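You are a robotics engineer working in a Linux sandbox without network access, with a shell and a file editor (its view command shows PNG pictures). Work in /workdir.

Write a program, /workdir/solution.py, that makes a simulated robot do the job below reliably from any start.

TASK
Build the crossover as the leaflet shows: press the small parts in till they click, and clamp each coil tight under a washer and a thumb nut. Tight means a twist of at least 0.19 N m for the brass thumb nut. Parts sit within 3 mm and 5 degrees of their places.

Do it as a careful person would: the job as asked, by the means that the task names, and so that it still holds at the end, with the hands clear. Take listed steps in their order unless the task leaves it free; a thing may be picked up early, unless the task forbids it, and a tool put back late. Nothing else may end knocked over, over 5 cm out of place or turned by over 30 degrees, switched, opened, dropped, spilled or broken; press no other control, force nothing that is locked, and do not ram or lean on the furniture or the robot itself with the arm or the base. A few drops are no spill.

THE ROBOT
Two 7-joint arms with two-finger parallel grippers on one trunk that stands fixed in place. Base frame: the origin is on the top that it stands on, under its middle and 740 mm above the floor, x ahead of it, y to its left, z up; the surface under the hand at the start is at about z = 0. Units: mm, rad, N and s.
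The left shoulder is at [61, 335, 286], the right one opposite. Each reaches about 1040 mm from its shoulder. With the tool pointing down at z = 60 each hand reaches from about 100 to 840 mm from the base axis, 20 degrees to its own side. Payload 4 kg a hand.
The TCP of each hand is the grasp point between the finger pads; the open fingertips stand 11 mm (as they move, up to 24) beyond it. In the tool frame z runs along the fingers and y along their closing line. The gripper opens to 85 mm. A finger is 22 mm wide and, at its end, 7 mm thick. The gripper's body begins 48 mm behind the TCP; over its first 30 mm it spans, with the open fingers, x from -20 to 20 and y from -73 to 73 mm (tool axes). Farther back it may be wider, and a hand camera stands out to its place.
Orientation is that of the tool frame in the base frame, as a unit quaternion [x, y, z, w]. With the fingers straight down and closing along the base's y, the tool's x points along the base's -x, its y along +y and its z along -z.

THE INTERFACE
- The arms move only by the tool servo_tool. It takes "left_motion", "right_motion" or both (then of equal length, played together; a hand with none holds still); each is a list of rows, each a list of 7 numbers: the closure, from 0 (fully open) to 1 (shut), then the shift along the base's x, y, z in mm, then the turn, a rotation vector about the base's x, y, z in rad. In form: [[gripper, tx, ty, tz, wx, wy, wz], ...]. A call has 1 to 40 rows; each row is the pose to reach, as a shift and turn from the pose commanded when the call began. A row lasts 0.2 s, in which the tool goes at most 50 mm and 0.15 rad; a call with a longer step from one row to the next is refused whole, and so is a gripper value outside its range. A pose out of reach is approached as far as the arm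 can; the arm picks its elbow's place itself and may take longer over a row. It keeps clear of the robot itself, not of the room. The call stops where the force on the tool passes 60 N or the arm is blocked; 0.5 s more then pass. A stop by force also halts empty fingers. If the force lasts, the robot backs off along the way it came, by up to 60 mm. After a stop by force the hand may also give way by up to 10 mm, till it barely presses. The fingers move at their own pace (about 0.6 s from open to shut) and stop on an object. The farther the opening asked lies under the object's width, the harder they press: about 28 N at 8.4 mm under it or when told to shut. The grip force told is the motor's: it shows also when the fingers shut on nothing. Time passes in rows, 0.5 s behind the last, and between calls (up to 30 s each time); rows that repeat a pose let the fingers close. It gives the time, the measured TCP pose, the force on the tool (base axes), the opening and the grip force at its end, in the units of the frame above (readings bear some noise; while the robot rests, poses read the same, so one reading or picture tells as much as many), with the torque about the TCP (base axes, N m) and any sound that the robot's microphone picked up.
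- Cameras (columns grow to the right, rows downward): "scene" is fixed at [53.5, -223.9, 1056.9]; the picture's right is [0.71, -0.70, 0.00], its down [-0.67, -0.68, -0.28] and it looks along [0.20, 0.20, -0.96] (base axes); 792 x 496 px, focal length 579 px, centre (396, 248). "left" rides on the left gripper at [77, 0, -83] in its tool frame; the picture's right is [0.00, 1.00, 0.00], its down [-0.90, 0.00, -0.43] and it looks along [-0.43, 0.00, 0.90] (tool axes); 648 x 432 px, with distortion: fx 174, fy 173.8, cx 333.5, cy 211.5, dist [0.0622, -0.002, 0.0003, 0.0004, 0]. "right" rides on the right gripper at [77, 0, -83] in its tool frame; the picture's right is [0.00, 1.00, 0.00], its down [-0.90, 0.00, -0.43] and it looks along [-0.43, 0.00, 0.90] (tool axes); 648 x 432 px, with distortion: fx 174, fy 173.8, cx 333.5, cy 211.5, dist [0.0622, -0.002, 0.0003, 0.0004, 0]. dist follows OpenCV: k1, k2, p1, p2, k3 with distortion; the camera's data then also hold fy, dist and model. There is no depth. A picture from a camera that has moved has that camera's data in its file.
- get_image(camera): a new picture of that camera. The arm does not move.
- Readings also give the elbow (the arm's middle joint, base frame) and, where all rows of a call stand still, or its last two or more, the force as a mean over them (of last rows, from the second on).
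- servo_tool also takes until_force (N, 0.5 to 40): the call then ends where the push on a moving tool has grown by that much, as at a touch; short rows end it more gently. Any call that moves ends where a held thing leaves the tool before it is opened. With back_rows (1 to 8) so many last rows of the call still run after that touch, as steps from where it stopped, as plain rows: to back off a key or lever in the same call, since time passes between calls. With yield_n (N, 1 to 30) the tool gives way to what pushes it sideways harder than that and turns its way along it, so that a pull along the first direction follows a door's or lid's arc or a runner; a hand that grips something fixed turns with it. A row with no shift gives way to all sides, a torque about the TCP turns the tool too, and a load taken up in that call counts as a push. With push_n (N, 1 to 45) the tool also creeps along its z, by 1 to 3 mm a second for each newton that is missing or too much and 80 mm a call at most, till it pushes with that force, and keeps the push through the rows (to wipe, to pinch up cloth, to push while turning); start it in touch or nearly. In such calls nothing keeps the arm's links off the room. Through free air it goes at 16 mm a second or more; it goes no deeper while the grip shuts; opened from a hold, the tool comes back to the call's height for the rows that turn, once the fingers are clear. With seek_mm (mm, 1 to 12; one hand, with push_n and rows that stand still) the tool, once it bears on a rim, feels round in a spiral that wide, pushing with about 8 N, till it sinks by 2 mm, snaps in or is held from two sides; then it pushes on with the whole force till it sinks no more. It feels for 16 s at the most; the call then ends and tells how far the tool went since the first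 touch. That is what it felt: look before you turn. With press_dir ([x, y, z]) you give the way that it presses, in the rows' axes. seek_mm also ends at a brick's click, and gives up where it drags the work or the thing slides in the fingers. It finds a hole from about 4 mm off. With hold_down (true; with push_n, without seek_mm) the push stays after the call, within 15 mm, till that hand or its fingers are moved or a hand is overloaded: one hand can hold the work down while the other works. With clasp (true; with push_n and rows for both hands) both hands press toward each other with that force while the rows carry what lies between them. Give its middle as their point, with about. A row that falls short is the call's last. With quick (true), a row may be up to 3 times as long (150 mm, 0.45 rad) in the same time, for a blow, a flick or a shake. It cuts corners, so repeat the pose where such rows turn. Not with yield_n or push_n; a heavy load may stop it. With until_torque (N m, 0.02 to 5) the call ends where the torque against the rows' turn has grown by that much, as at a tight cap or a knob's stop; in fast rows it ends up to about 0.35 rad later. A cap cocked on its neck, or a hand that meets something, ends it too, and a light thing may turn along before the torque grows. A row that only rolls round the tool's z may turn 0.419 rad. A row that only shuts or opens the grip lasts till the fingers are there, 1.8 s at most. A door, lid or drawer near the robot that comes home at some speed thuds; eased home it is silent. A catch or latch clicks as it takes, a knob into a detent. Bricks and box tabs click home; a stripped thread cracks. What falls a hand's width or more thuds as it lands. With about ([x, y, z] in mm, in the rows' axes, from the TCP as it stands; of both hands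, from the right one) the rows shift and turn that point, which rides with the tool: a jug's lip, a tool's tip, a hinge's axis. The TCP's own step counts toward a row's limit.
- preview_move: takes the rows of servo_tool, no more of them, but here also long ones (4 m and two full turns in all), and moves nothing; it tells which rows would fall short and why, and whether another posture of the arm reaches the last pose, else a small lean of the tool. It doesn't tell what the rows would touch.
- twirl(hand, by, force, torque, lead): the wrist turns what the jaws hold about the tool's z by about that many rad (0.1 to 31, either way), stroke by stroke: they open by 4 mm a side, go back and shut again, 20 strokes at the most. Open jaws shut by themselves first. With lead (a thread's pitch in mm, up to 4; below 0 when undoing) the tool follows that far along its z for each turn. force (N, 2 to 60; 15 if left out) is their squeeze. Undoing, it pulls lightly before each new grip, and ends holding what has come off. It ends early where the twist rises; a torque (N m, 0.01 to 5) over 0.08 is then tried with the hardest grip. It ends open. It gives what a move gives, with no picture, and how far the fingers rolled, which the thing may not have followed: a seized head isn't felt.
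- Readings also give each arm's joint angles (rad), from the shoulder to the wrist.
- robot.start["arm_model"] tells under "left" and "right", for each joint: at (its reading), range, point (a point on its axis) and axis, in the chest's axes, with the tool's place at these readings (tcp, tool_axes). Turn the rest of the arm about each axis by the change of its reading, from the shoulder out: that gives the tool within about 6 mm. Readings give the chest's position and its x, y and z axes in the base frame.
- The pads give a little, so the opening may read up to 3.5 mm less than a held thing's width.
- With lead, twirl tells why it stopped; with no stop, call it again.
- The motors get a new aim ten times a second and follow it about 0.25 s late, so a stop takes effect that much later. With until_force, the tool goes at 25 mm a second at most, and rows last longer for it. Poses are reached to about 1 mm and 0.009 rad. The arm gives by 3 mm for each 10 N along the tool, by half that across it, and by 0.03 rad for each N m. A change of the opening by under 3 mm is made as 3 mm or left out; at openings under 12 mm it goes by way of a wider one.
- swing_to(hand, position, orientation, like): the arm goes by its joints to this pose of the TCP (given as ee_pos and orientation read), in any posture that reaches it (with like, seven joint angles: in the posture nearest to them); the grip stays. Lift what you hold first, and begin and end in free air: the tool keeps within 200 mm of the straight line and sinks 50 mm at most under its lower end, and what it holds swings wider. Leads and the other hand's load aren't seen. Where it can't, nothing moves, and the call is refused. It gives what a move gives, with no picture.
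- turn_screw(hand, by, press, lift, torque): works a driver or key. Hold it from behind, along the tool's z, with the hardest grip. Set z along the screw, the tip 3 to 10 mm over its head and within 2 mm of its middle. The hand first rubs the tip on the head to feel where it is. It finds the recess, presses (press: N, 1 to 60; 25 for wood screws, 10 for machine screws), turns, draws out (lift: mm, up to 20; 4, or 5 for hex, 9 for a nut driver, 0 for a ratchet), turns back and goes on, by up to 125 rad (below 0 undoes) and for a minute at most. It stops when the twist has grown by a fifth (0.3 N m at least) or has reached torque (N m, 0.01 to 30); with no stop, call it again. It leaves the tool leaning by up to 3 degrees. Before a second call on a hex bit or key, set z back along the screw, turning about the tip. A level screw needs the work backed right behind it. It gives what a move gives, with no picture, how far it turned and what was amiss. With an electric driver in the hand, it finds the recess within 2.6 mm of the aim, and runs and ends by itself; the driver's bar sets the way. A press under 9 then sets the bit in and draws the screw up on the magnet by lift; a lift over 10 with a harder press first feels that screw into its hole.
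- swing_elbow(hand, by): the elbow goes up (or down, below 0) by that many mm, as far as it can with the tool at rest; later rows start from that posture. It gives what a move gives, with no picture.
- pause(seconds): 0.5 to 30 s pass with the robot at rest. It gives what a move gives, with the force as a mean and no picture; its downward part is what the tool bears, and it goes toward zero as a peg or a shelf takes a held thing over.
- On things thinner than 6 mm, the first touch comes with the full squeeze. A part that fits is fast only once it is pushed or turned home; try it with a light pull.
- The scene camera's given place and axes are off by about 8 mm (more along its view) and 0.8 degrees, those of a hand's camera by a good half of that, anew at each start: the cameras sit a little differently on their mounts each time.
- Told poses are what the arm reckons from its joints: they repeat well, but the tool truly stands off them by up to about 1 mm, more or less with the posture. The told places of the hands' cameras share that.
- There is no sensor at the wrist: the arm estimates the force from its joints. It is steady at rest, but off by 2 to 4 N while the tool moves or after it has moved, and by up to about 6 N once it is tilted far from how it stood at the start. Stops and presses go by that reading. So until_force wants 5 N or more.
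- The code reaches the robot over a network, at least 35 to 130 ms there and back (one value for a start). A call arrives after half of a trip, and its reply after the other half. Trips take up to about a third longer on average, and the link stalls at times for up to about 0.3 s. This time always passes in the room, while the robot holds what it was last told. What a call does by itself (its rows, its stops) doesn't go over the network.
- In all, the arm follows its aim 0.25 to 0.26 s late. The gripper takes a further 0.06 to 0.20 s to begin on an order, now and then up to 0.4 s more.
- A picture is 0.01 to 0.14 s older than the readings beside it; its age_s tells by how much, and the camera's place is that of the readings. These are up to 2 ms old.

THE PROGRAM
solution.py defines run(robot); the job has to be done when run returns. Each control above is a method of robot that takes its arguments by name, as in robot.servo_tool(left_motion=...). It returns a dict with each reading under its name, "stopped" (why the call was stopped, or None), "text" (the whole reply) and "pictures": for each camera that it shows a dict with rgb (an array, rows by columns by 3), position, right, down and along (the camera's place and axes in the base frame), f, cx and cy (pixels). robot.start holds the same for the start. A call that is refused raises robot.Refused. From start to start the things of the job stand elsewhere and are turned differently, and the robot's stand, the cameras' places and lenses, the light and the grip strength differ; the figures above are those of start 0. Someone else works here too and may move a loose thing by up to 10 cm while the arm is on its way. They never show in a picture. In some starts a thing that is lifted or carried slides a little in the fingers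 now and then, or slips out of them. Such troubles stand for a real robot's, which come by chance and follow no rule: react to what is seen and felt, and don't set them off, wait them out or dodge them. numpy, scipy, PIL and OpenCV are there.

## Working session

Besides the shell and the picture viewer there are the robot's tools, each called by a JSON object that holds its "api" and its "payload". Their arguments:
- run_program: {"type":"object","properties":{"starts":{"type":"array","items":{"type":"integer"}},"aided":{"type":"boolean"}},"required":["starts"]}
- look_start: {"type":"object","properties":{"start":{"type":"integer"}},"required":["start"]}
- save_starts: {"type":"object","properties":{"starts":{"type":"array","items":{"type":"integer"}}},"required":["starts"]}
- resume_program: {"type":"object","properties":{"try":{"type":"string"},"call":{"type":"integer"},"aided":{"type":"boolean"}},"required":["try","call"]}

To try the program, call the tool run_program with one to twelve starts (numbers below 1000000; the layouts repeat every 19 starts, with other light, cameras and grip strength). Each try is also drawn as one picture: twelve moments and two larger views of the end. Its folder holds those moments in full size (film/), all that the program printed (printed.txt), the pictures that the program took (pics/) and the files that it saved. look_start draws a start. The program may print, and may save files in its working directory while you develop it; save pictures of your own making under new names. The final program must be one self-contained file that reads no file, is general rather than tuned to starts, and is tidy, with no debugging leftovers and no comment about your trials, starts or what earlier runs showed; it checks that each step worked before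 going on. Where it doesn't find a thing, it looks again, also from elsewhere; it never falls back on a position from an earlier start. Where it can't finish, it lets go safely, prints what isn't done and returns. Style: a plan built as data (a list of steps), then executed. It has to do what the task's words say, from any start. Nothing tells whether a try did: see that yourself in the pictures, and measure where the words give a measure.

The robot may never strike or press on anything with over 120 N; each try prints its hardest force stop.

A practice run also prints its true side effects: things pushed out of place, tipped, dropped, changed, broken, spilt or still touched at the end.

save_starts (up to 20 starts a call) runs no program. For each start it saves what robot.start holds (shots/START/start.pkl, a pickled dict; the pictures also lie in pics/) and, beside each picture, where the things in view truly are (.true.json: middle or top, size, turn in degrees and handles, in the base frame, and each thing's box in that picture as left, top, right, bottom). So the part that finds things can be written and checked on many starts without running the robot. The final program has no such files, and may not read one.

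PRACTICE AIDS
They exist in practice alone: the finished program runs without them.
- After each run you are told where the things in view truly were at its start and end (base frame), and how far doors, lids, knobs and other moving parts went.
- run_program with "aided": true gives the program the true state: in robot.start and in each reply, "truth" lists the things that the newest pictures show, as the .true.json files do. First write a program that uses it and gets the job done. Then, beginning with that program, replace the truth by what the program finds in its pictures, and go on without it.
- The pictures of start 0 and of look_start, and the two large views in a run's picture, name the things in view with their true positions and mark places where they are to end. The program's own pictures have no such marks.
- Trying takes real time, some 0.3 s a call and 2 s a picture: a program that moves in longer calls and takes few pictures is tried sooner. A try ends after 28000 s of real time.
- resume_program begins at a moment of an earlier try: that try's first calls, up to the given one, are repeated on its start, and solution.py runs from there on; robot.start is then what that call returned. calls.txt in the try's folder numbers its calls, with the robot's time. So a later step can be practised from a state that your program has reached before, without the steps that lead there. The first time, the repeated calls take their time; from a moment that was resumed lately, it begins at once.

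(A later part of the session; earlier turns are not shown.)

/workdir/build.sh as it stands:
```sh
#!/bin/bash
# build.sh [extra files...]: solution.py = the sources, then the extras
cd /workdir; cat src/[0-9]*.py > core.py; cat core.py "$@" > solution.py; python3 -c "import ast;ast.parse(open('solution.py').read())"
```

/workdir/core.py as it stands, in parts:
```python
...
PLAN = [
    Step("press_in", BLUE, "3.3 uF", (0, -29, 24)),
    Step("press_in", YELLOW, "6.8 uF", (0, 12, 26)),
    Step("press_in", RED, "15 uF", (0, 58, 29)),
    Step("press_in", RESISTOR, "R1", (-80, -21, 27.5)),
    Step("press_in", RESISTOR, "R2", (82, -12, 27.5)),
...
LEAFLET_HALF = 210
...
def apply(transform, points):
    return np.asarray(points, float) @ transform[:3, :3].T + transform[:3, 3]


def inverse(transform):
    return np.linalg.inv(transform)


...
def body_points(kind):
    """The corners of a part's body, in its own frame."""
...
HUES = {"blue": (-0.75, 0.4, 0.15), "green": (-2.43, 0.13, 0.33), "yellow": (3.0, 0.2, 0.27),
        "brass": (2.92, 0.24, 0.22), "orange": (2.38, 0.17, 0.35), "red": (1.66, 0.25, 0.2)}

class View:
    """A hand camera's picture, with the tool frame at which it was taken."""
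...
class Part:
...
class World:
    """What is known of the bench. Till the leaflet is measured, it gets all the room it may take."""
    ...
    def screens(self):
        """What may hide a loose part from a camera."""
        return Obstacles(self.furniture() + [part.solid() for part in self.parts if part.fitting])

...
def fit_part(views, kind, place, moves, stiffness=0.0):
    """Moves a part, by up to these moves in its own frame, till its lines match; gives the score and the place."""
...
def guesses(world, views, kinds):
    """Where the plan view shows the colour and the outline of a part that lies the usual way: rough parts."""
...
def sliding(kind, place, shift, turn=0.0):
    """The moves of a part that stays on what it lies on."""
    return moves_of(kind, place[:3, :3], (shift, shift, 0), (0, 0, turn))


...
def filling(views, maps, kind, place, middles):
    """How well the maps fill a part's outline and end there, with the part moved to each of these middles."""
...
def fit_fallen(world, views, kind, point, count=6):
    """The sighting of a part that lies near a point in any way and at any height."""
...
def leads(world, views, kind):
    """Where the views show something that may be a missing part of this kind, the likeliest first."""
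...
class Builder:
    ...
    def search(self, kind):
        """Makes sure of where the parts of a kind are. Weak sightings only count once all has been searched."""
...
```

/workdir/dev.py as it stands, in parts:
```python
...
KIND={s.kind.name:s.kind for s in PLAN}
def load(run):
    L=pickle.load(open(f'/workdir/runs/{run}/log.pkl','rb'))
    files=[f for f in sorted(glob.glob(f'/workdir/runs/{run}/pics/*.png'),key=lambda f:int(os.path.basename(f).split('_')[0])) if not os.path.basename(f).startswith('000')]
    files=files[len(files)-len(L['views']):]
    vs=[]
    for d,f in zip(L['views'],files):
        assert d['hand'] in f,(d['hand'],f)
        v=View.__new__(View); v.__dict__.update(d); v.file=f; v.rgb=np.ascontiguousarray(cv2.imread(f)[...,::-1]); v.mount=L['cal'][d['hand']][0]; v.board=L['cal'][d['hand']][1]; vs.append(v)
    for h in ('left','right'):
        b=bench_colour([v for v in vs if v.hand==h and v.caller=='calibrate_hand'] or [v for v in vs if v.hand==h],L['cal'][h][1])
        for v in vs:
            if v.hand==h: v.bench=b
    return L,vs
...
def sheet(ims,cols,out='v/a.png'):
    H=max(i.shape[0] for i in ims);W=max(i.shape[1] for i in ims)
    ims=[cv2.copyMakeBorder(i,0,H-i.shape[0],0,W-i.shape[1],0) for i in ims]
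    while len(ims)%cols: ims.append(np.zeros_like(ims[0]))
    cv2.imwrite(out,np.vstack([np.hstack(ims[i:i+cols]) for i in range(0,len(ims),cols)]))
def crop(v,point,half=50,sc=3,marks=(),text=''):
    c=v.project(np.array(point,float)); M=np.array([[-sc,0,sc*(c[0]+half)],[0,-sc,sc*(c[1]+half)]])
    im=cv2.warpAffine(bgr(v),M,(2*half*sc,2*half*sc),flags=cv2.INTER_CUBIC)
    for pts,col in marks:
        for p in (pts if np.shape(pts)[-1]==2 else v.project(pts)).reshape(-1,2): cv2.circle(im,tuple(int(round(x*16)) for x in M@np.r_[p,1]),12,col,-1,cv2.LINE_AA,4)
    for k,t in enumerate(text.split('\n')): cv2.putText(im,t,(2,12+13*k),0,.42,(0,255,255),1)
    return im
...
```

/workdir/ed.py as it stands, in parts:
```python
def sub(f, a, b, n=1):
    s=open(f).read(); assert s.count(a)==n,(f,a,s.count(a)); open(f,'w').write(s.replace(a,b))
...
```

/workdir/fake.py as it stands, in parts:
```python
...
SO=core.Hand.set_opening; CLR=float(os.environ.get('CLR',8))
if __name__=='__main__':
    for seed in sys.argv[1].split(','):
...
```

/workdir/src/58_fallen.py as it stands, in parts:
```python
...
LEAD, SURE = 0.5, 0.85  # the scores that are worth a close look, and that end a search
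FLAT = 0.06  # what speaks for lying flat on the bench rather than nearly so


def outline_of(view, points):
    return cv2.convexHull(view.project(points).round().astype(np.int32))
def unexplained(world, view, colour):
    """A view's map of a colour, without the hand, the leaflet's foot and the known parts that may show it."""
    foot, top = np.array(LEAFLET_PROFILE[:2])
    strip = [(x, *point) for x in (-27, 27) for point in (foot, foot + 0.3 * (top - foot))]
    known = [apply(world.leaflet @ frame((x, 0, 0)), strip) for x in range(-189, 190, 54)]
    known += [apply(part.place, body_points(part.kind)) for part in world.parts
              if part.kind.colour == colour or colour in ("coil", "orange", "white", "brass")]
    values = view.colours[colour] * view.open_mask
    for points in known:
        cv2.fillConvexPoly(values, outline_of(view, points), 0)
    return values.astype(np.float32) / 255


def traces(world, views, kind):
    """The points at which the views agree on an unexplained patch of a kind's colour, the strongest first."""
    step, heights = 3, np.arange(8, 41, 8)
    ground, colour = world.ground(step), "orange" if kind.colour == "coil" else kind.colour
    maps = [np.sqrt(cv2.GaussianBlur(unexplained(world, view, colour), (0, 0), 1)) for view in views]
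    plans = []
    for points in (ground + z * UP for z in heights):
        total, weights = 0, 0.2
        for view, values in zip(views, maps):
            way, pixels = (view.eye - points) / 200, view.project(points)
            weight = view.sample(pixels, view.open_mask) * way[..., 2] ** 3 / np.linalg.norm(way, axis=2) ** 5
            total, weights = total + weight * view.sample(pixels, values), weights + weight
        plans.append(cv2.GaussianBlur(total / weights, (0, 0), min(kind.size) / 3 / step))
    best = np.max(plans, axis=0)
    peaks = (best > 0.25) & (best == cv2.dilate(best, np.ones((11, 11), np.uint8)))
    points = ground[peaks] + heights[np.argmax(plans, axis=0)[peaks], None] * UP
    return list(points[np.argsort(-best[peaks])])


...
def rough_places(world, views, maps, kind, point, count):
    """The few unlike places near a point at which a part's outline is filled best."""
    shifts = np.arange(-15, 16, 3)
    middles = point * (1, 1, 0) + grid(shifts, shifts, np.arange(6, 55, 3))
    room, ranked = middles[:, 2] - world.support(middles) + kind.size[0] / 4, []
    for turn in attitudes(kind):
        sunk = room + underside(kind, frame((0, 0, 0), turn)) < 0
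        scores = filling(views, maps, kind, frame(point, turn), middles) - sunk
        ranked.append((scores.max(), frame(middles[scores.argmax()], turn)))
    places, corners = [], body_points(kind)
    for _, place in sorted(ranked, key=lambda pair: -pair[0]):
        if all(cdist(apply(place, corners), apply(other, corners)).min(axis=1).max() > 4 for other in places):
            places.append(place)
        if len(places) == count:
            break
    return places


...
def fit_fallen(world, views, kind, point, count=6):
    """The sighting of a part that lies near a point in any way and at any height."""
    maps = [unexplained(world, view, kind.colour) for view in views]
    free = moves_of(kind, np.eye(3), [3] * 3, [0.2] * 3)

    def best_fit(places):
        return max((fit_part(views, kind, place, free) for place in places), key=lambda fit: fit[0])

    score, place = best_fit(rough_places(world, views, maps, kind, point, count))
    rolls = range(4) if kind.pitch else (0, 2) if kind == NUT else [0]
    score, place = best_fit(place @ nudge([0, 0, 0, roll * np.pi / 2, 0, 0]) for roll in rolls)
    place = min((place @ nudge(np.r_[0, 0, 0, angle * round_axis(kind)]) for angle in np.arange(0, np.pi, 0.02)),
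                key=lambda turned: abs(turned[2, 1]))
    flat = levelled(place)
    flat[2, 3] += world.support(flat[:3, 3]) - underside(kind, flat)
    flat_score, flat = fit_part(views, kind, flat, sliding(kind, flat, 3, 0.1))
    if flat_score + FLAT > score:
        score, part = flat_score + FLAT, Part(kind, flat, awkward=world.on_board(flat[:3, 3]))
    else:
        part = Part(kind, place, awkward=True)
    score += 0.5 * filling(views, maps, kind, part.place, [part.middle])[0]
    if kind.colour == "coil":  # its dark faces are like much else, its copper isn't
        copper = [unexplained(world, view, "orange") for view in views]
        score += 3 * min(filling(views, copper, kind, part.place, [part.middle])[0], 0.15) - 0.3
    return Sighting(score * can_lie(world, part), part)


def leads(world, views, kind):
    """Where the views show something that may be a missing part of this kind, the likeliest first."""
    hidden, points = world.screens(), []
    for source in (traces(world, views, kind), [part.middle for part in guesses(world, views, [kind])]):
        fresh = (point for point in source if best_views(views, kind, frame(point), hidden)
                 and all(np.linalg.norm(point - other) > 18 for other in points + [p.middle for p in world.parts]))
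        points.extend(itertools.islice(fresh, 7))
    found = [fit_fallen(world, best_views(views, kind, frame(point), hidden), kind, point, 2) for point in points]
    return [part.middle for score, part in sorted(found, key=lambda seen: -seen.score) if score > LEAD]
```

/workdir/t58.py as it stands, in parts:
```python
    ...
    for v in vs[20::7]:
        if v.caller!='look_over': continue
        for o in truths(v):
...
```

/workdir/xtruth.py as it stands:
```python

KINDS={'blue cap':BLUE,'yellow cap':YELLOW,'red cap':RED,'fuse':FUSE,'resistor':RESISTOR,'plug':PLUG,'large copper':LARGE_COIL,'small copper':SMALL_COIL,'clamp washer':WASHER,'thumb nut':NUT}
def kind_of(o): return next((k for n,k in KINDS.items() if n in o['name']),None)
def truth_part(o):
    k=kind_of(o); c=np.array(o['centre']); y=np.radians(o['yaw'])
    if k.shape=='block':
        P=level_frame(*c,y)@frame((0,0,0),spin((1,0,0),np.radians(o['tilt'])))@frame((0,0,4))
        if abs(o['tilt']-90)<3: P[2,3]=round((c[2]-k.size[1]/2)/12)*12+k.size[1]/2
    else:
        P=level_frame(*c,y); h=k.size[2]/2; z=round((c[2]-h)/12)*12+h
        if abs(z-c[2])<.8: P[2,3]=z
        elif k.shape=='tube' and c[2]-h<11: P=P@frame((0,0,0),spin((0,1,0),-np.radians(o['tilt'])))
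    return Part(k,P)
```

```bash
cd /workdir && cat > t59.py <<'EOF'
"""collects the stress drops of a batch: the views after each drop, the known parts and the truth"""
from dev import *
import re
def lazy(run):
    L=pickle.load(open(f'/workdir/runs/{run}/log.pkl','rb'))
    files=[f for f in sorted(glob.glob(f'/workdir/runs/{run}/pics/*.png'),key=lambda f:int(os.path.basename(f).split('_')[0])) if not os.path.basename(f).startswith('000')]
    files=files[len(files)-len(L['views']):]
    for d,f in zip(L['views'],files): d['file']=f; d['mount']=L['cal'][d['hand']][0]; d['bench']=L['bench'][d['hand']]
    return L
def view(d):
    v=View.__new__(View); v.__dict__.update(d); v.rgb=np.ascontiguousarray(cv2.imread(d['file'])[...,::-1]); return v
if __name__=='__main__':
    cases=[]
    for run in sorted(os.path.basename(p) for p in glob.glob('runs/033_start*')):
        L=lazy(run); txt=open(f'runs/{run}/trace.txt').read()
        for blk in re.split(r'\n(?=-- )',txt)[1:]:
            i=int(blk.split()[1]); kind=PLAN[i].kind
            if 'DROP' not in blk: continue
            call=int(re.search(r'\n(\d+) ',blk[blk.index('DROP'):])[1])
            D=[d for d in L['views'] if d['call']>call and d['step']==i]
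            D=D[:next((k for k,d in enumerate(D) if d['caller']!='look_over'),len(D))]
            if not D: continue
            known=[(n,p,f) for n,p,f in D[0]['parts']]
            T=[o for d in D[:60] for o in (d['truth']['things'] if isinstance(d['truth'],dict) else d['truth'] or []) if kind_of(o)==kind and all(np.linalg.norm(p[:3,3]-o['centre'])>7 for n,p,f in known if n==kind.name)]
            if not T: print(run,i,'no truth'); continue
            o=T[0]; P=np.array(o['centre'])
            eye=lambda d:(d['tool']@d['mount'])[:3,3]
            near=[]
            for d in sorted(D[:40],key=lambda d:np.linalg.norm((eye(d)-P)[:2])+.5*eye(d)[2]):
                if all(np.linalg.norm(eye(d)-eye(e))>30 for e in near): near.append(d)
            cases.append(dict(run=run,step=i,first=D[:5],near=near[:5],known=known,truth=o,board=L['cal']['left'][1],leaflet=L['leaflet']))
            print(run[-2:],i,kind.name,apply(inverse(L['cal']['left'][1]),P).round(),o['tilt'],int(np.linalg.norm((eye(near[0])-P)[:2])))
    pickle.dump(cases,open('drops.pkl','wb'))
EOF
python3 t59.py | column -c 200
cat > t60.py <<'EOF'
"""t60.py HALF [steps]: leads and fits on the collected drops"""
from dev import *
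from t59 import view
import time
cases=pickle.load(open('drops.pkl','rb')); steps=[int(a) for a in sys.argv[2:]] or range(14)
for c in [c for c in cases if c['step'] in steps][int(sys.argv[1])::2]:
    kind=PLAN[c['step']].kind; w=World(c['board']); w.leaflet,w.leaflet_half=c['leaflet'],LEAFLET_HALF+6; P=np.array(c['truth']['centre'])
    for n,p,f in c['known']:
        q=Part(KIND[n],p); q.fitting=f; w.parts.append(q)
    t=time.time(); V=[view(d) for d in c['first']]; U=[view(d) for d in c['near']]
    pts=leads(w,V,kind); mid=lambda q:apply(q.place,[0,0,-4 if kind.pitch else 0])
    tag=''.join('*' if np.linalg.norm(p-P)<20 else '-' for p in pts); out=[]
    for x in [next((p for p in pts if np.linalg.norm(p-P)<20),P+(4,-4,3))]:
        sc,q=fit_fallen(w,U,kind,x); tilt=np.degrees(np.arccos(np.clip(q.place[2,2],-1,1)))
        out.append(f"{sc:.2f}{'a'*int(q.awkward)} off {np.linalg.norm(mid(q)-P):.1f} tilt {tilt:.0f}/{c['truth']['tilt']}")
    bad=[f"{fit_fallen(w,V,kind,x).score:.2f}" for x in pts if np.linalg.norm(x-P)>=20][:2]
    print(c['run'][-2:],c['step'],kind.name[:9],apply(inverse(w.board),P).round(),int(np.linalg.norm((V[0].eye-P)[:2])),f'[{tag}]',*out,bad or '',f'{time.time()-t:.0f}s',flush=True)
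EOF
(OMP_NUM_THREADS=1 python3 t60.py 0 8 9 10 11 12 13 > o0.txt & OMP_NUM_THREADS=1 python3 t60.py 1 8 9 10 11 12 13 > o1.txt; wait); sort -k2,2n -k1,1n o0.txt o1.txt
```

```text
70 8 large coi [ 39. -70.  36.] 9 [**] 0.90a off 0.7 tilt 32/33  5s
71 8 large coi [-80.  80.  24.] 3 [*] 0.80a off 0.7 tilt 0/0  3s
72 8 large coi [-94.  76.  24.] 7 [*] 0.67a off 0.5 tilt 0/0  4s
73 8 large coi [-40. -62.  25.] 12 [*] 0.78a off 0.2 tilt 0/0  4s
74 8 large coi [102.  23.  39.] 10 [**] 0.85a off 2.1 tilt 41/42  6s
75 8 large coi [50. 72. 34.] 12 [*] 0.95a off 2.3 tilt 20/22  4s
70 9 small coi [ 41. -39.  21.] 27 [*] 0.75a off 0.1 tilt 0/0  4s
71 9 small coi [-79. -38.  46.] 2 [] 0.21a off 3.0 tilt 88/8  3s
72 9 small coi [-115.  -65.   21.] 4 [] 0.29a off 2.4 tilt 49/0  4s
73 9 small coi [-39. -22.  33.] 30 [**] 0.71a off 0.9 tilt 90/90  4s
74 9 small coi [-150.   64.   16.] 32 [**] 0.76a off 3.1 tilt 13/19  4s
75 9 small coi [-87.  -9.  43.] 8 [] 0.16a off 6.8 tilt 61/26  5s
70 10 washer [-64.  23.  41.] 5 [] 0.48a off 11.2 tilt 73/0  4s
71 10 washer [ 89. -34.  15.] 10 [*] 1.00a off 0.6 tilt 0/180  4s
72 10 washer [126. -71.  15.] 3 [*] 1.15a off 1.2 tilt 13/13  3s
73 10 washer [44. 45. 16.] 2 [*] 1.08a off 1.0 tilt 0/0  4s
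74 10 washer [-123.   43.   16.] 4 [*] 1.01a off 0.2 tilt 0/0  3s
75 10 washer [-40. -58.  16.] 12 [*] 1.11a off 0.6 tilt 0/0  4s
71 11 washer [ 30. -65.  15.] 3 [*] 1.05a off 0.1 tilt 0/0  4s
72 11 washer [-35.  29.  15.] 13 [*] 0.97a off 0.9 tilt 0/180  4s
73 11 washer [ 77. -37.  16.] 17 [*] 1.03a off 0.7 tilt 0/180  3s
74 11 washer [  6. 133.  13.] 70 [] 0.46 off 1.2 tilt 90/135  5s
75 11 washer [-161.  -64.    4.] 69 [*] 1.20 off 0.8 tilt 0/180  3s
70 12 thumb nut [ -36. -178.    7.] 108 [*] 1.04 off 0.7 tilt 180/180  3s
71 12 thumb nut [-106.    3.   19.] 26 [*] 0.98a off 0.5 tilt 180/180  3s
72 12 thumb nut [-163.  -30.    7.] 47 [*] 0.90 off 1.2 tilt 0/0  3s
73 12 thumb nut [ 71. 122.   8.] 57 [*] 0.98 off 0.9 tilt 180/180  3s
74 12 thumb nut [-35.  82.  20.] 5 [*] 0.91a off 0.6 tilt 0/0  3s
75 12 thumb nut [162. -42.   8.] 44 [*] 1.01 off 0.6 tilt 180/180  3s
70 13 thumb nut [115.  74.  19.] 3 [*-] 0.91a off 1.5 tilt 180/180 ['0.31'] 5s
72 13 thumb nut [  -2. -161.    7.] 81 [*] 0.81 off 1.1 tilt 180/180  3s
73 13 thumb nut [50. 14. 20.] 33 [*] 0.98a off 1.1 tilt 180/180  4s
74 13 thumb nut [-1. 10. 24.] 24 [*] 0.79a off 0.9 tilt 177/180  3s
75 13 thumb nut [ 55. 124.   9.] 31 [*] 0.90 off 1.6 tilt 0/16  4sbash: column: command not found
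Exception ignored on flushing sys.stdout:
BrokenPipeError: [Errno 32] Broken pipe
```

```bash
cd /workdir && cp -r src src_bak5 && cat ed.py && python3 - <<'EOF'
from ed import *
F='/workdir/src/58_fallen.py'
sub(V,'''"orange": (2.38, 0.17, 0.35), "red": (1.66, 0.25, 0.2)}''','''"red": (1.66, 0.25, 0.2), "orange": (2.38, 0.17, 0.35),
        "copper": (2.68, 0.38, 0.55)}  # orange, also in the board's green light''')
sub(F,'''              if part.kind.colour == colour or colour in ("coil", "orange", "white", "brass")]''',
'''              if part.kind.colour in (colour, *LOOKALIKES.get(colour, ()))]''')
sub(F,'''FLAT = 0.06  # what speaks for lying flat on the bench rather than nearly so
''','''FLAT = 0.06  # what speaks for lying flat on the bench rather than nearly so
LOOKALIKES = {"white": ("blue", "yellow", "red", "green", "brass"), "copper": ("coil", "yellow", "brass"),
              "brass": ("coil", "yellow", "white")}  # the other parts on which a colour may show
''')
sub(F,'''"orange" if kind.colour == "coil"''','''"copper" if kind.colour == "coil"''')
sub(F,'''    maps = [unexplained(world, view, kind.colour) for view in views]
    free''','''    maps = [unexplained(world, view, kind.colour) for view in views]
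    if kind.colour == "coil":  # its dark faces are like much else, its copper isn't
        copper = [unexplained(world, view, "copper") for view in views]
        maps = [np.maximum(*pair) for pair in zip(maps, copper)]
    free''')
sub(F,'''    if kind.colour == "coil":  # its dark faces are like much else, its copper isn't
        copper = [unexplained(world, view, "orange") for view in views]
        score += 3''','''    if kind.colour == "coil":
        score += 3''')
EOF
./build.sh; cat > p60.sh <<'EOF'
cd /workdir; (OMP_NUM_THREADS=1 python3 t60.py 0 "$@" > o0.txt & OMP_NUM_THREADS=1 python3 t60.py 1 "$@" > o1.txt; wait); sort -k2,2n -k1,1n o0.txt o1.txt
EOF
bash p60.sh 8 9 10 11 12 13
```

```text
def sub(f, a, b, n=1):
    s=open(f).read(); assert s.count(a)==n,(f,a,s.count(a)); open(f,'w').write(s.replace(a,b))
def between(f,a,b,new):
    s=open(f).read(); i=s.index(a); j=s.index(b,i) if b else len(s); open(f,'w').write(s[:i]+new+s[j:])
J,G,A,V,H,W,P,PL,B=['src/%s.py'%n for n in '10_job 20_geom 30_arm 40_vision 50_hand 55_world 57_parts 60_plan 70_build'.split()]
70 8 large coi [ 39. -70.  36.] 9 [**] 0.92a off 0.7 tilt 32/33  6s
71 8 large coi [-80.  80.  24.] 3 [*] 0.76a off 0.7 tilt 0/0  4s
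72 8 large coi [-94.  76.  24.] 7 [*] 0.65a off 0.5 tilt 0/0  5s
73 8 large coi [-40. -62.  25.] 12 [*] 0.79a off 0.2 tilt 0/0  5s
74 8 large coi [102.  23.  39.] 10 [**] 0.85a off 2.1 tilt 42/42  8s
75 8 large coi [50. 72. 34.] 12 [**] 0.92a off 2.5 tilt 21/22  5s
70 9 small coi [ 41. -39.  21.] 27 [*] 0.74a off 0.2 tilt 0/0  5s
71 9 small coi [-79. -38.  46.] 2 [] 0.73a off 1.3 tilt 6/8  5s
72 9 small coi [-115.  -65.   21.] 4 [] 0.29a off 2.4 tilt 49/0  5s
73 9 small coi [-39. -22.  33.] 30 [**] 0.71a off 0.8 tilt 90/90  5s
74 9 small coi [-150.   64.   16.] 32 [*] 0.66a off 1.2 tilt 21/19  5s
75 9 small coi [-87.  -9.  43.] 8 [] 0.73a off 1.4 tilt 28/26  6s
70 10 washer [-64.  23.  41.] 5 [*] 1.08a off 1.0 tilt 1/0  5s
71 10 washer [ 89. -34.  15.] 10 [*] 1.00a off 0.6 tilt 0/180  5s
72 10 washer [126. -71.  15.] 3 [*] 1.15a off 1.2 tilt 13/13  5s
73 10 washer [44. 45. 16.] 2 [*] 1.08a off 1.1 tilt 0/0  5s
74 10 washer [-123.   43.   16.] 4 [*] 1.01a off 0.2 tilt 0/0  4s
75 10 washer [-40. -58.  16.] 12 [*] 1.11a off 0.6 tilt 0/0  4s
71 11 washer [ 30. -65.  15.] 3 [*] 1.05a off 0.1 tilt 0/0  5s
72 11 washer [-35.  29.  15.] 13 [*] 0.97a off 0.9 tilt 0/180  5s
73 11 washer [ 77. -37.  16.] 17 [*] 1.03a off 0.7 tilt 0/180  4s
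74 11 washer [  6. 133.  13.] 70 [-] 0.46 off 1.2 tilt 90/135 ['0.30'] 6s
75 11 washer [-161.  -64.    4.] 69 [*] 1.20 off 0.8 tilt 0/180  4s
70 12 thumb nut [ -36. -178.    7.] 108 [*] 1.04 off 0.7 tilt 180/180  4s
71 12 thumb nut [-106.    3.   19.] 26 [*] 0.98a off 0.5 tilt 180/180  4s
72 12 thumb nut [-163.  -30.    7.] 47 [*] 0.90 off 1.2 tilt 0/0  4s
73 12 thumb nut [ 71. 122.   8.] 57 [*] 0.98 off 0.9 tilt 180/180  5s
74 12 thumb nut [-35.  82.  20.] 5 [*] 0.91a off 0.6 tilt 0/0  4s
75 12 thumb nut [162. -42.   8.] 44 [*] 1.01 off 0.6 tilt 180/180  4s
70 13 thumb nut [115.  74.  19.] 3 [*-] 0.91a off 1.5 tilt 180/180 ['0.31'] 6s
72 13 thumb nut [  -2. -161.    7.] 81 [*] 0.81 off 1.1 tilt 180/180  3s
73 13 thumb nut [50. 14. 20.] 33 [*] 0.98a off 1.1 tilt 180/180  6s
74 13 thumb nut [-1. 10. 24.] 24 [*] 0.79a off 0.9 tilt 177/180  4s
75 13 thumb nut [ 55. 124.   9.] 31 [*] 0.90 off 1.6 tilt 0/16  5s
```

```bash
cd /workdir && cat > t61.py <<'EOF'
from dev import *
from t59 import view
cases=pickle.load(open('drops.pkl','rb')); ims=[]
for c in [c for c in cases if c['step'] in (8,9)]:
    kind=PLAN[c['step']].kind; w=World(c['board']); w.leaflet,w.leaflet_half=c['leaflet'],LEAFLET_HALF+6; P=np.array(c['truth']['centre'])
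    for n,p,f in c['known']:
        q=Part(KIND[n],p); q.fitting=f; w.parts.append(q)
    U=[view(d) for d in c['near']]
    sc,q=fit_fallen(w,U,kind,P); cop=[unexplained(w,v,'copper') for v in U]; maps=[np.maximum(unexplained(w,v,'coil'),x) for v,x in zip(U,cop)]
    print(c['run'][-2:],c['step'],f"{sc:.2f} lines {fit_part(U,kind,q.place,sliding(kind,q.place,.1))[0]:.2f} fill {filling(U,maps,kind,q.place,[q.middle])[0]:.2f} copper {filling(U,cop,kind,q.place,[q.middle])[0]:.2f}")
    if (c['run'][-2:],c['step']) in (('72',8),('72',9),('74',9)):
        ims+=[crop(v,P,60,2,[(apply(q.place,body_points(kind)),(0,0,255))]) for v in U]
        for v,m,k in zip(U,maps,cop):
            u=View.__new__(View); u.__dict__.update(v.__dict__); u.rgb=np.dstack([m*255,m*255,(m-k)*255]); ims.append(crop(u,P,60,2))
sheet(ims,5)
EOF
python3 t61.py
```

```text
70 8 0.92 lines 0.48 fill 0.68 copper 0.12
70 9 0.74 lines 0.56 fill 0.78 copper -0.00
71 8 0.75 lines 0.55 fill 0.81 copper 0.00
71 9 0.73 lines 0.53 fill 0.82 copper 0.02
72 8 0.65 lines 0.44 fill 0.82 copper 0.00
72 9 0.28 lines 0.20 fill 0.71 copper 0.00
73 8 0.79 lines 0.56 fill 0.86 copper 0.00
73 9 0.71 lines 0.27 fill 0.40 copper 0.31
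74 8 0.85 lines 0.32 fill 0.69 copper 0.20
74 9 0.66 lines 0.43 fill 0.80 copper 0.03
75 8 0.92 lines 0.50 fill 0.83 copper 0.09
75 9 0.73 lines 0.38 fill 0.75 copper 0.08
```

View /workdir/v/a.png

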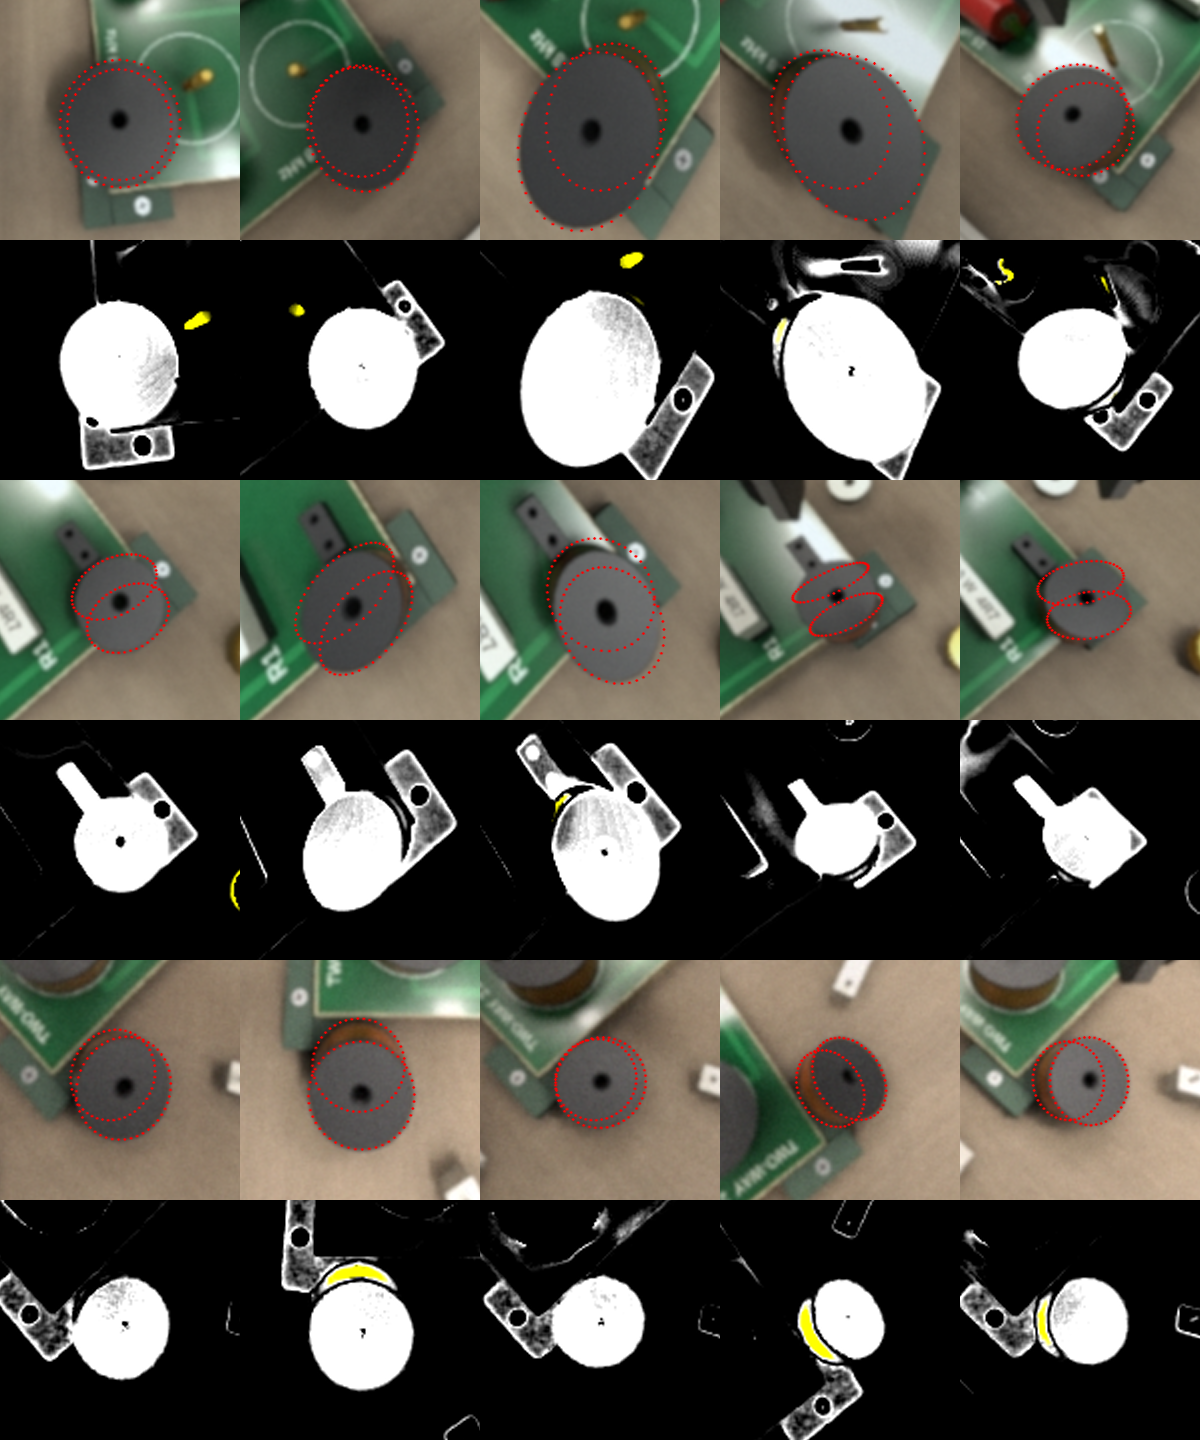

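```bash
cd /workdir && python3 - <<'EOF'
from ed import *
F='/workdir/src/58_fallen.py'
sub(F,'''def traces(world, views, kind):
    """The points at which the views agree on an unexplained patch of a kind's colour, the strongest first."""
    step, heights = 3, np.arange(8, 41, 8)
    ground, colour = world.ground(step), "copper" if kind.colour == "coil" else kind.colour
''','''def traces(world, views, kind, colour):
    """The points at which the views agree on an unexplained patch of a colour, the strongest first."""
    step, heights = 3, np.arange(8, 49, 8)
    ground = world.ground(step)
''')
sub(F,'''min(kind.size) / 3 / step))''','''sum(kind.size[1:]) / 6 / step))''')
sub(F,'''        ranked.append((scores.max(), frame''','''        ranked.append((scores.max() + 2 * FLAT * (abs(turn[2]).max() > 0.99), frame''')
sub(F,'''0.15) - 0.3''','''0.15) - 0.1''')
sub(F,'''    hidden, points = world.screens(), []
    for source in (traces(world, views, kind), [part.middle for part in guesses(world, views, [kind])]):
''','''    hidden, points = world.screens(), []
    sources = [traces(world, views, kind, colour) for colour in [kind.colour] + ["copper"] * (kind.colour == "coil")]
    for source in sources + [[part.middle for part in guesses(world, views, [kind])]]:
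''')
EOF
./build.sh; bash p60.sh
cat > t62.py <<'EOF'
"""the best false scores among the logged fits"""
from dev import *
from t59 import lazy
out={}
for run in sorted(os.path.basename(p) for p in glob.glob('runs/033_start*')):
    L=lazy(run)
    for f in L['fits']:
        k=KIND[f['kind']]; c=apply(f['place'],[0,0,-4 if k.pitch else 0]); D=[L['views'][i] for i in f['views']]
        T=[o for d in D for o in (d['truth']['things'] if isinstance(d['truth'],dict) else d['truth'] or []) if kind_of(o)==k]
        if all(np.linalg.norm(o['centre']-c)>25 for o in T): out.setdefault((f['kind'],f['count']),[]).append((round(float(f['score']),2),run[-2:],apply(inverse(L['cal']['left'][1]),c).round().astype(int).tolist()))
for k,v in sorted(out.items()): print(k,len(v),sorted(v)[::-1][:3])
EOF
python3 t62.py
```

```text
70 0 blue capa [32. 20. 19.] 38 [*] 1.21a off 0.2 tilt 0/53  2s
71 0 blue capa [67. 20. 26.] 14 [*] 0.97a off 0.6 tilt 90/90  2s
72 0 blue capa [ 27. -48.  19.] 6 [*] 0.94a off 0.9 tilt 0/44  2s
73 0 blue capa [176. 139.   8.] 86 [*] 1.25 off 0.6 tilt 0/122  2s
74 0 blue capa [-25. -67.  20.] 27 [*] 1.11a off 0.1 tilt 180/63  2s
75 0 blue capa [115.  35.  20.] 32 [*] 1.23a off 0.3 tilt 0/9  2s
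70 1 yellow ca [-97. -38.  21.] 40 [*] 1.26a off 0.6 tilt 0/126  2s
71 1 yellow ca [  69. -150.    9.] 128 [*] 1.16 off 0.2 tilt 0/63  2s
72 1 yellow ca [  91. -134.    9.] 99 [*-] 1.12 off 1.2 tilt 0/87 ['0.00'] 4s
73 1 yellow ca [ -50. -226.   10.] 157 [*] 1.26 off 1.1 tilt 0/93  3s
74 1 yellow ca [  48. -281.   10.] 221 [**] 0.77 off 0.2 tilt 0/99  3s
75 1 yellow ca [ 21. -13.  28.] 45 [*] 1.05a off 0.7 tilt 22/80  3s
70 2 red capac [ 29. -76.  24.] 40 [*] 1.24a off 0.3 tilt 0/9  2s
71 2 red capac [-154. -305.   12.] 288 [*] 1.11 off 0.4 tilt 0/135  3s
72 2 red capac [153. -48.  12.] 66 [*] 1.31 off 0.9 tilt 0/40  2s
73 2 red capac [ 65. 111.  13.] 94 [*] 1.23 off 0.3 tilt 0/137  3s
74 2 red capac [-31. -56.  25.] 85 [*] 0.99a off 0.6 tilt 0/22  3s
75 2 red capac [  27. -230. -727.] 164 [] 0.07 off 740.3 tilt 180/86  2s
70 3 resistor [-75. 123.   6.] 55 [*-] 1.39 off 0.8 tilt 90/90 ['0.00'] 22s
71 3 resistor [129.   9.  16.] 32 [**] 1.29a off 0.8 tilt 86/86  15s
72 3 resistor [58. 64. 18.] 69 [*-] 1.33a off 1.0 tilt 90/90 ['0.00'] 19s
73 3 resistor [-213.   93.    7.] 77 [**] 1.39 off 0.8 tilt 90/90  17s
74 3 resistor [178. -45.  14.] 41 [*] 1.44a off 0.4 tilt 79/77  15s
75 3 resistor [-79.  12.  19.] 17 [**-] 1.30a off 0.8 tilt 90/90 ['0.00'] 20s
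70 4 resistor [-32. 130.  10.] 72 [*] 1.28 off 8.6 tilt 0/180  13s
71 4 resistor [  3. -55.  18.] 5 [*-] 1.33a off 0.6 tilt 90/90 ['0.49'] 14s
72 4 resistor [ 66. -34.  22.] 37 [*] 1.05a off 8.5 tilt 0/180  13s
73 4 resistor [168.  44.  12.] 63 [*] 1.28a off 1.4 tilt 84/82  17s
74 4 resistor [-206.   16.   11.] 71 [*] 1.17 off 8.5 tilt 0/180  16s
75 4 resistor [ 87. -31.  19.] 19 [**--] 1.33a off 1.2 tilt 90/90 ['0.00', '0.00'] 20s
70 5 fuse [ 49. -36.  17.] 5 [*--] 0.90a off 0.5 tilt 0/11 ['0.54', '0.55'] 6s
71 5 fuse [  2. -84.  17.] 4 [*] 0.93 off 1.0 tilt 0/29  4s
72 5 fuse [151.  76.   5.] 18 [*--] 0.90 off 1.0 tilt 0/0 ['0.25', '0.24'] 6s
73 5 fuse [ 17. 139.   6.] 69 [*] 0.86 off 0.4 tilt 180/27  6s
74 5 fuse [-316. -236.    6.] 272 [] 0.39 off 0.7 tilt 180/149  6s
75 5 fuse [-115. -525. -734.] 496 [] 0.21 off 753.3 tilt 90/76  5s
70 6 terminal  [ 26. 116.  13.] 136 [*] 1.24 off 0.9 tilt 90/90  4s
71 6 terminal  [ 41. 127.   7.] 64 [*] 1.28 off 1.1 tilt 90/90  5s
72 6 terminal  [-65. -44.  25.] 51 [*] 0.98a off 0.8 tilt 90/90  5s
73 6 terminal  [151. -30.   8.] 78 [*] 1.31 off 0.8 tilt 90/90  4s
74 6 terminal  [ 58. 109.  13.] 30 [*] 1.15 off 8.0 tilt 0/180  5s
70 7 terminal  [109.   5.  24.] 13 [*] 1.03a off 0.2 tilt 15/17  5s
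71 7 terminal  [  11. -109.   12.] 34 [*] 0.95 off 0.3 tilt 180/180  4s
72 7 terminal  [-188.   59.   12.] 97 [*] 1.13 off 8.0 tilt 0/180  6s
73 7 terminal  [-104.   44.   20.] 13 [*] 1.19a off 0.8 tilt 90/90  6s
75 7 terminal  [ 53. -36.  26.] 47 [*] 0.83a off 3.6 tilt 4/58  4s
70 8 large coi [ 39. -70.  36.] 9 [**-] 1.12a off 0.7 tilt 33/33 ['0.19'] 9s
71 8 large coi [-80.  80.  24.] 3 [*-] 0.95a off 0.6 tilt 0/0 ['0.23'] 7s
72 8 large coi [-94.  76.  24.] 7 [*] 0.85a off 0.5 tilt 0/0  6s
73 8 large coi [-40. -62.  25.] 12 [*] 0.99a off 0.1 tilt 0/0  6s
74 8 large coi [102.  23.  39.] 10 [**] 1.05a off 2.0 tilt 41/42  9s
75 8 large coi [50. 72. 34.] 12 [*] 1.12a off 2.3 tilt 21/22  7s
70 9 small coi [ 41. -39.  21.] 27 [*] 0.94a off 0.3 tilt 0/0  6s
71 9 small coi [-79. -38.  46.] 2 [*] 0.93a off 1.1 tilt 8/8  6s
72 9 small coi [-115.  -65.   21.] 4 [*] 0.68a off 0.8 tilt 0/0  6s
73 9 small coi [-39. -22.  33.] 30 [*] 0.91a off 0.8 tilt 90/90  6s
74 9 small coi [-150.   64.   16.] 32 [*--] 0.86a off 1.2 tilt 21/19 ['0.06', '0.06'] 9s
75 9 small coi [-87.  -9.  43.] 8 [] 0.88a off 4.0 tilt 20/26  7s
70 10 washer [-64.  23.  41.] 5 [*] 1.08a off 1.0 tilt 2/0  4s
71 10 washer [ 89. -34.  15.] 10 [*] 1.00a off 0.5 tilt 0/180  4s
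72 10 washer [126. -71.  15.] 3 [*] 1.15a off 1.1 tilt 14/13  3s
73 10 washer [44. 45. 16.] 2 [*] 1.08a off 1.0 tilt 0/0  4s
74 10 washer [-123.   43.   16.] 4 [*] 1.01a off 0.2 tilt 0/0  4s
75 10 washer [-40. -58.  16.] 12 [*] 1.11a off 0.5 tilt 0/0  3s
71 11 washer [ 30. -65.  15.] 3 [*] 1.05a off 0.2 tilt 0/0  4s
72 11 washer [-35.  29.  15.] 13 [*] 0.97a off 1.1 tilt 0/180  4s
73 11 washer [ 77. -37.  16.] 17 [*] 1.03a off 0.7 tilt 0/180  4s
74 11 washer [  6. 133.  13.] 70 [] 0.46 off 1.2 tilt 90/135  4s
75 11 washer [-161.  -64.    4.] 69 [*] 1.20 off 1.0 tilt 0/180  3s
70 12 thumb nut [ -36. -178.    7.] 108 [*] 1.04 off 0.8 tilt 180/180  2s
71 12 thumb nut [-106.    3.   19.] 26 [*] 0.98a off 0.5 tilt 180/180  3s
72 12 thumb nut [-163.  -30.    7.] 47 [*] 0.90 off 1.2 tilt 0/0  3s
73 12 thumb nut [ 71. 122.   8.] 57 [*] 0.98 off 0.9 tilt 180/180  4s
74 12 thumb nut [-35.  82.  20.] 5 [*] 0.91a off 0.6 tilt 0/0  2s
75 12 thumb nut [162. -42.   8.] 44 [*] 1.00 off 0.6 tilt 180/180  3s
70 13 thumb nut [115.  74.  19.] 3 [*] 0.90a off 1.2 tilt 180/180  4s
72 13 thumb nut [  -2. -161.    7.] 81 [*] 0.81 off 1.2 tilt 180/180  3s
73 13 thumb nut [50. 14. 20.] 33 [*] 0.98a off 1.0 tilt 180/180  4s
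74 13 thumb nut [-1. 10. 24.] 24 [*] 0.79a off 1.2 tilt 176/180  3s
75 13 thumb nut [ 55. 124.   9.] 31 [*] 0.90 off 1.6 tilt 0/16  5s
('fuse', 2) 812 [(0.76, '73', [12, -2, 40]), (0.74, '74', [302, 226, 55]), (0.74, '74', [-17, -78, 18])]
('fuse', 6) 114 [(0.49, '75', [33, -445, 19]), (0.38, '74', [-285, 345, 50]), (0.37, '73', [201, 231, 57])]
('large coil', 2) 268 [(0.96, '74', [113, -2, 43]), (0.72, '73', [249, 109, 29]), (0.7, '73', [-27, -94, 53])]
('large coil', 6) 11 [(0.23, '74', [242, 103, 39]), (0.22, '73', [203, -82, 39]), (0.21, '74', [235, 103, 39])]
('resistor', 2) 1568 [(1.24, '70', [-32, 128, 2]), (1.11, '75', [-62, -76, 26]), (1.11, '75', [-63, -76, 25])]
('resistor', 6) 214 [(1.25, '70', [-32, 128, 2]), (0.48, '74', [214, -172, 2]), (0.47, '74', [215, -172, 2])]
('small coil', 2) 519 [(0.58, '73', [181, -84, 25]), (0.54, '73', [205, -132, 33]), (0.54, '72', [-477, -118, 20])]
('small coil', 6) 18 [(0.22, '74', [79, -16, 25]), (0.21, '74', [79, -16, 25]), (0.21, '71', [199, -23, 32])]
('terminal plug', 2) 64 [(1.14, '74', [57, 107, 5]), (0.35, '75', [-31, 68, 19]), (0.33, '75', [-19, 47, 21])]
('terminal plug', 6) 1 [(1.15, '74', [57, 107, 5])]
('thumb nut', 2) 159 [(0.61, '74', [-61, 9, 25]), (0.57, '72', [-11, -4, 24]), (0.55, '70', [-121, 24, 27])]
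('thumb nut', 6) 6 [(0.25, '72', [-453, -104, 12]), (0.23, '72', [2, 28, 24]), (0.22, '72', [-4, -10, 24])]
('washer', 2) 666 [(1.3, '71', [120, -170, 3]), (1.29, '72', [80, -169, 3]), (1.13, '73', [39, -131, 4])]
('washer', 6) 82 [(1.23, '72', [80, -169, 3]), (1.23, '71', [120, -170, 3]), (1.03, '73', [39, -131, 4])]
('yellow capacitor', 2) 79 [(1.17, '74', [-81, -207, 38]), (1.07, '74', [-79, -205, 36]), (1.04, '74', [39, -278, 35])]
('yellow capacitor', 6) 6 [(0.07, '74', [-526, 56, 10]), (0.07, '74', [-536, 58, 19]), (0.0, '74', [-78, -185, 19])]
```

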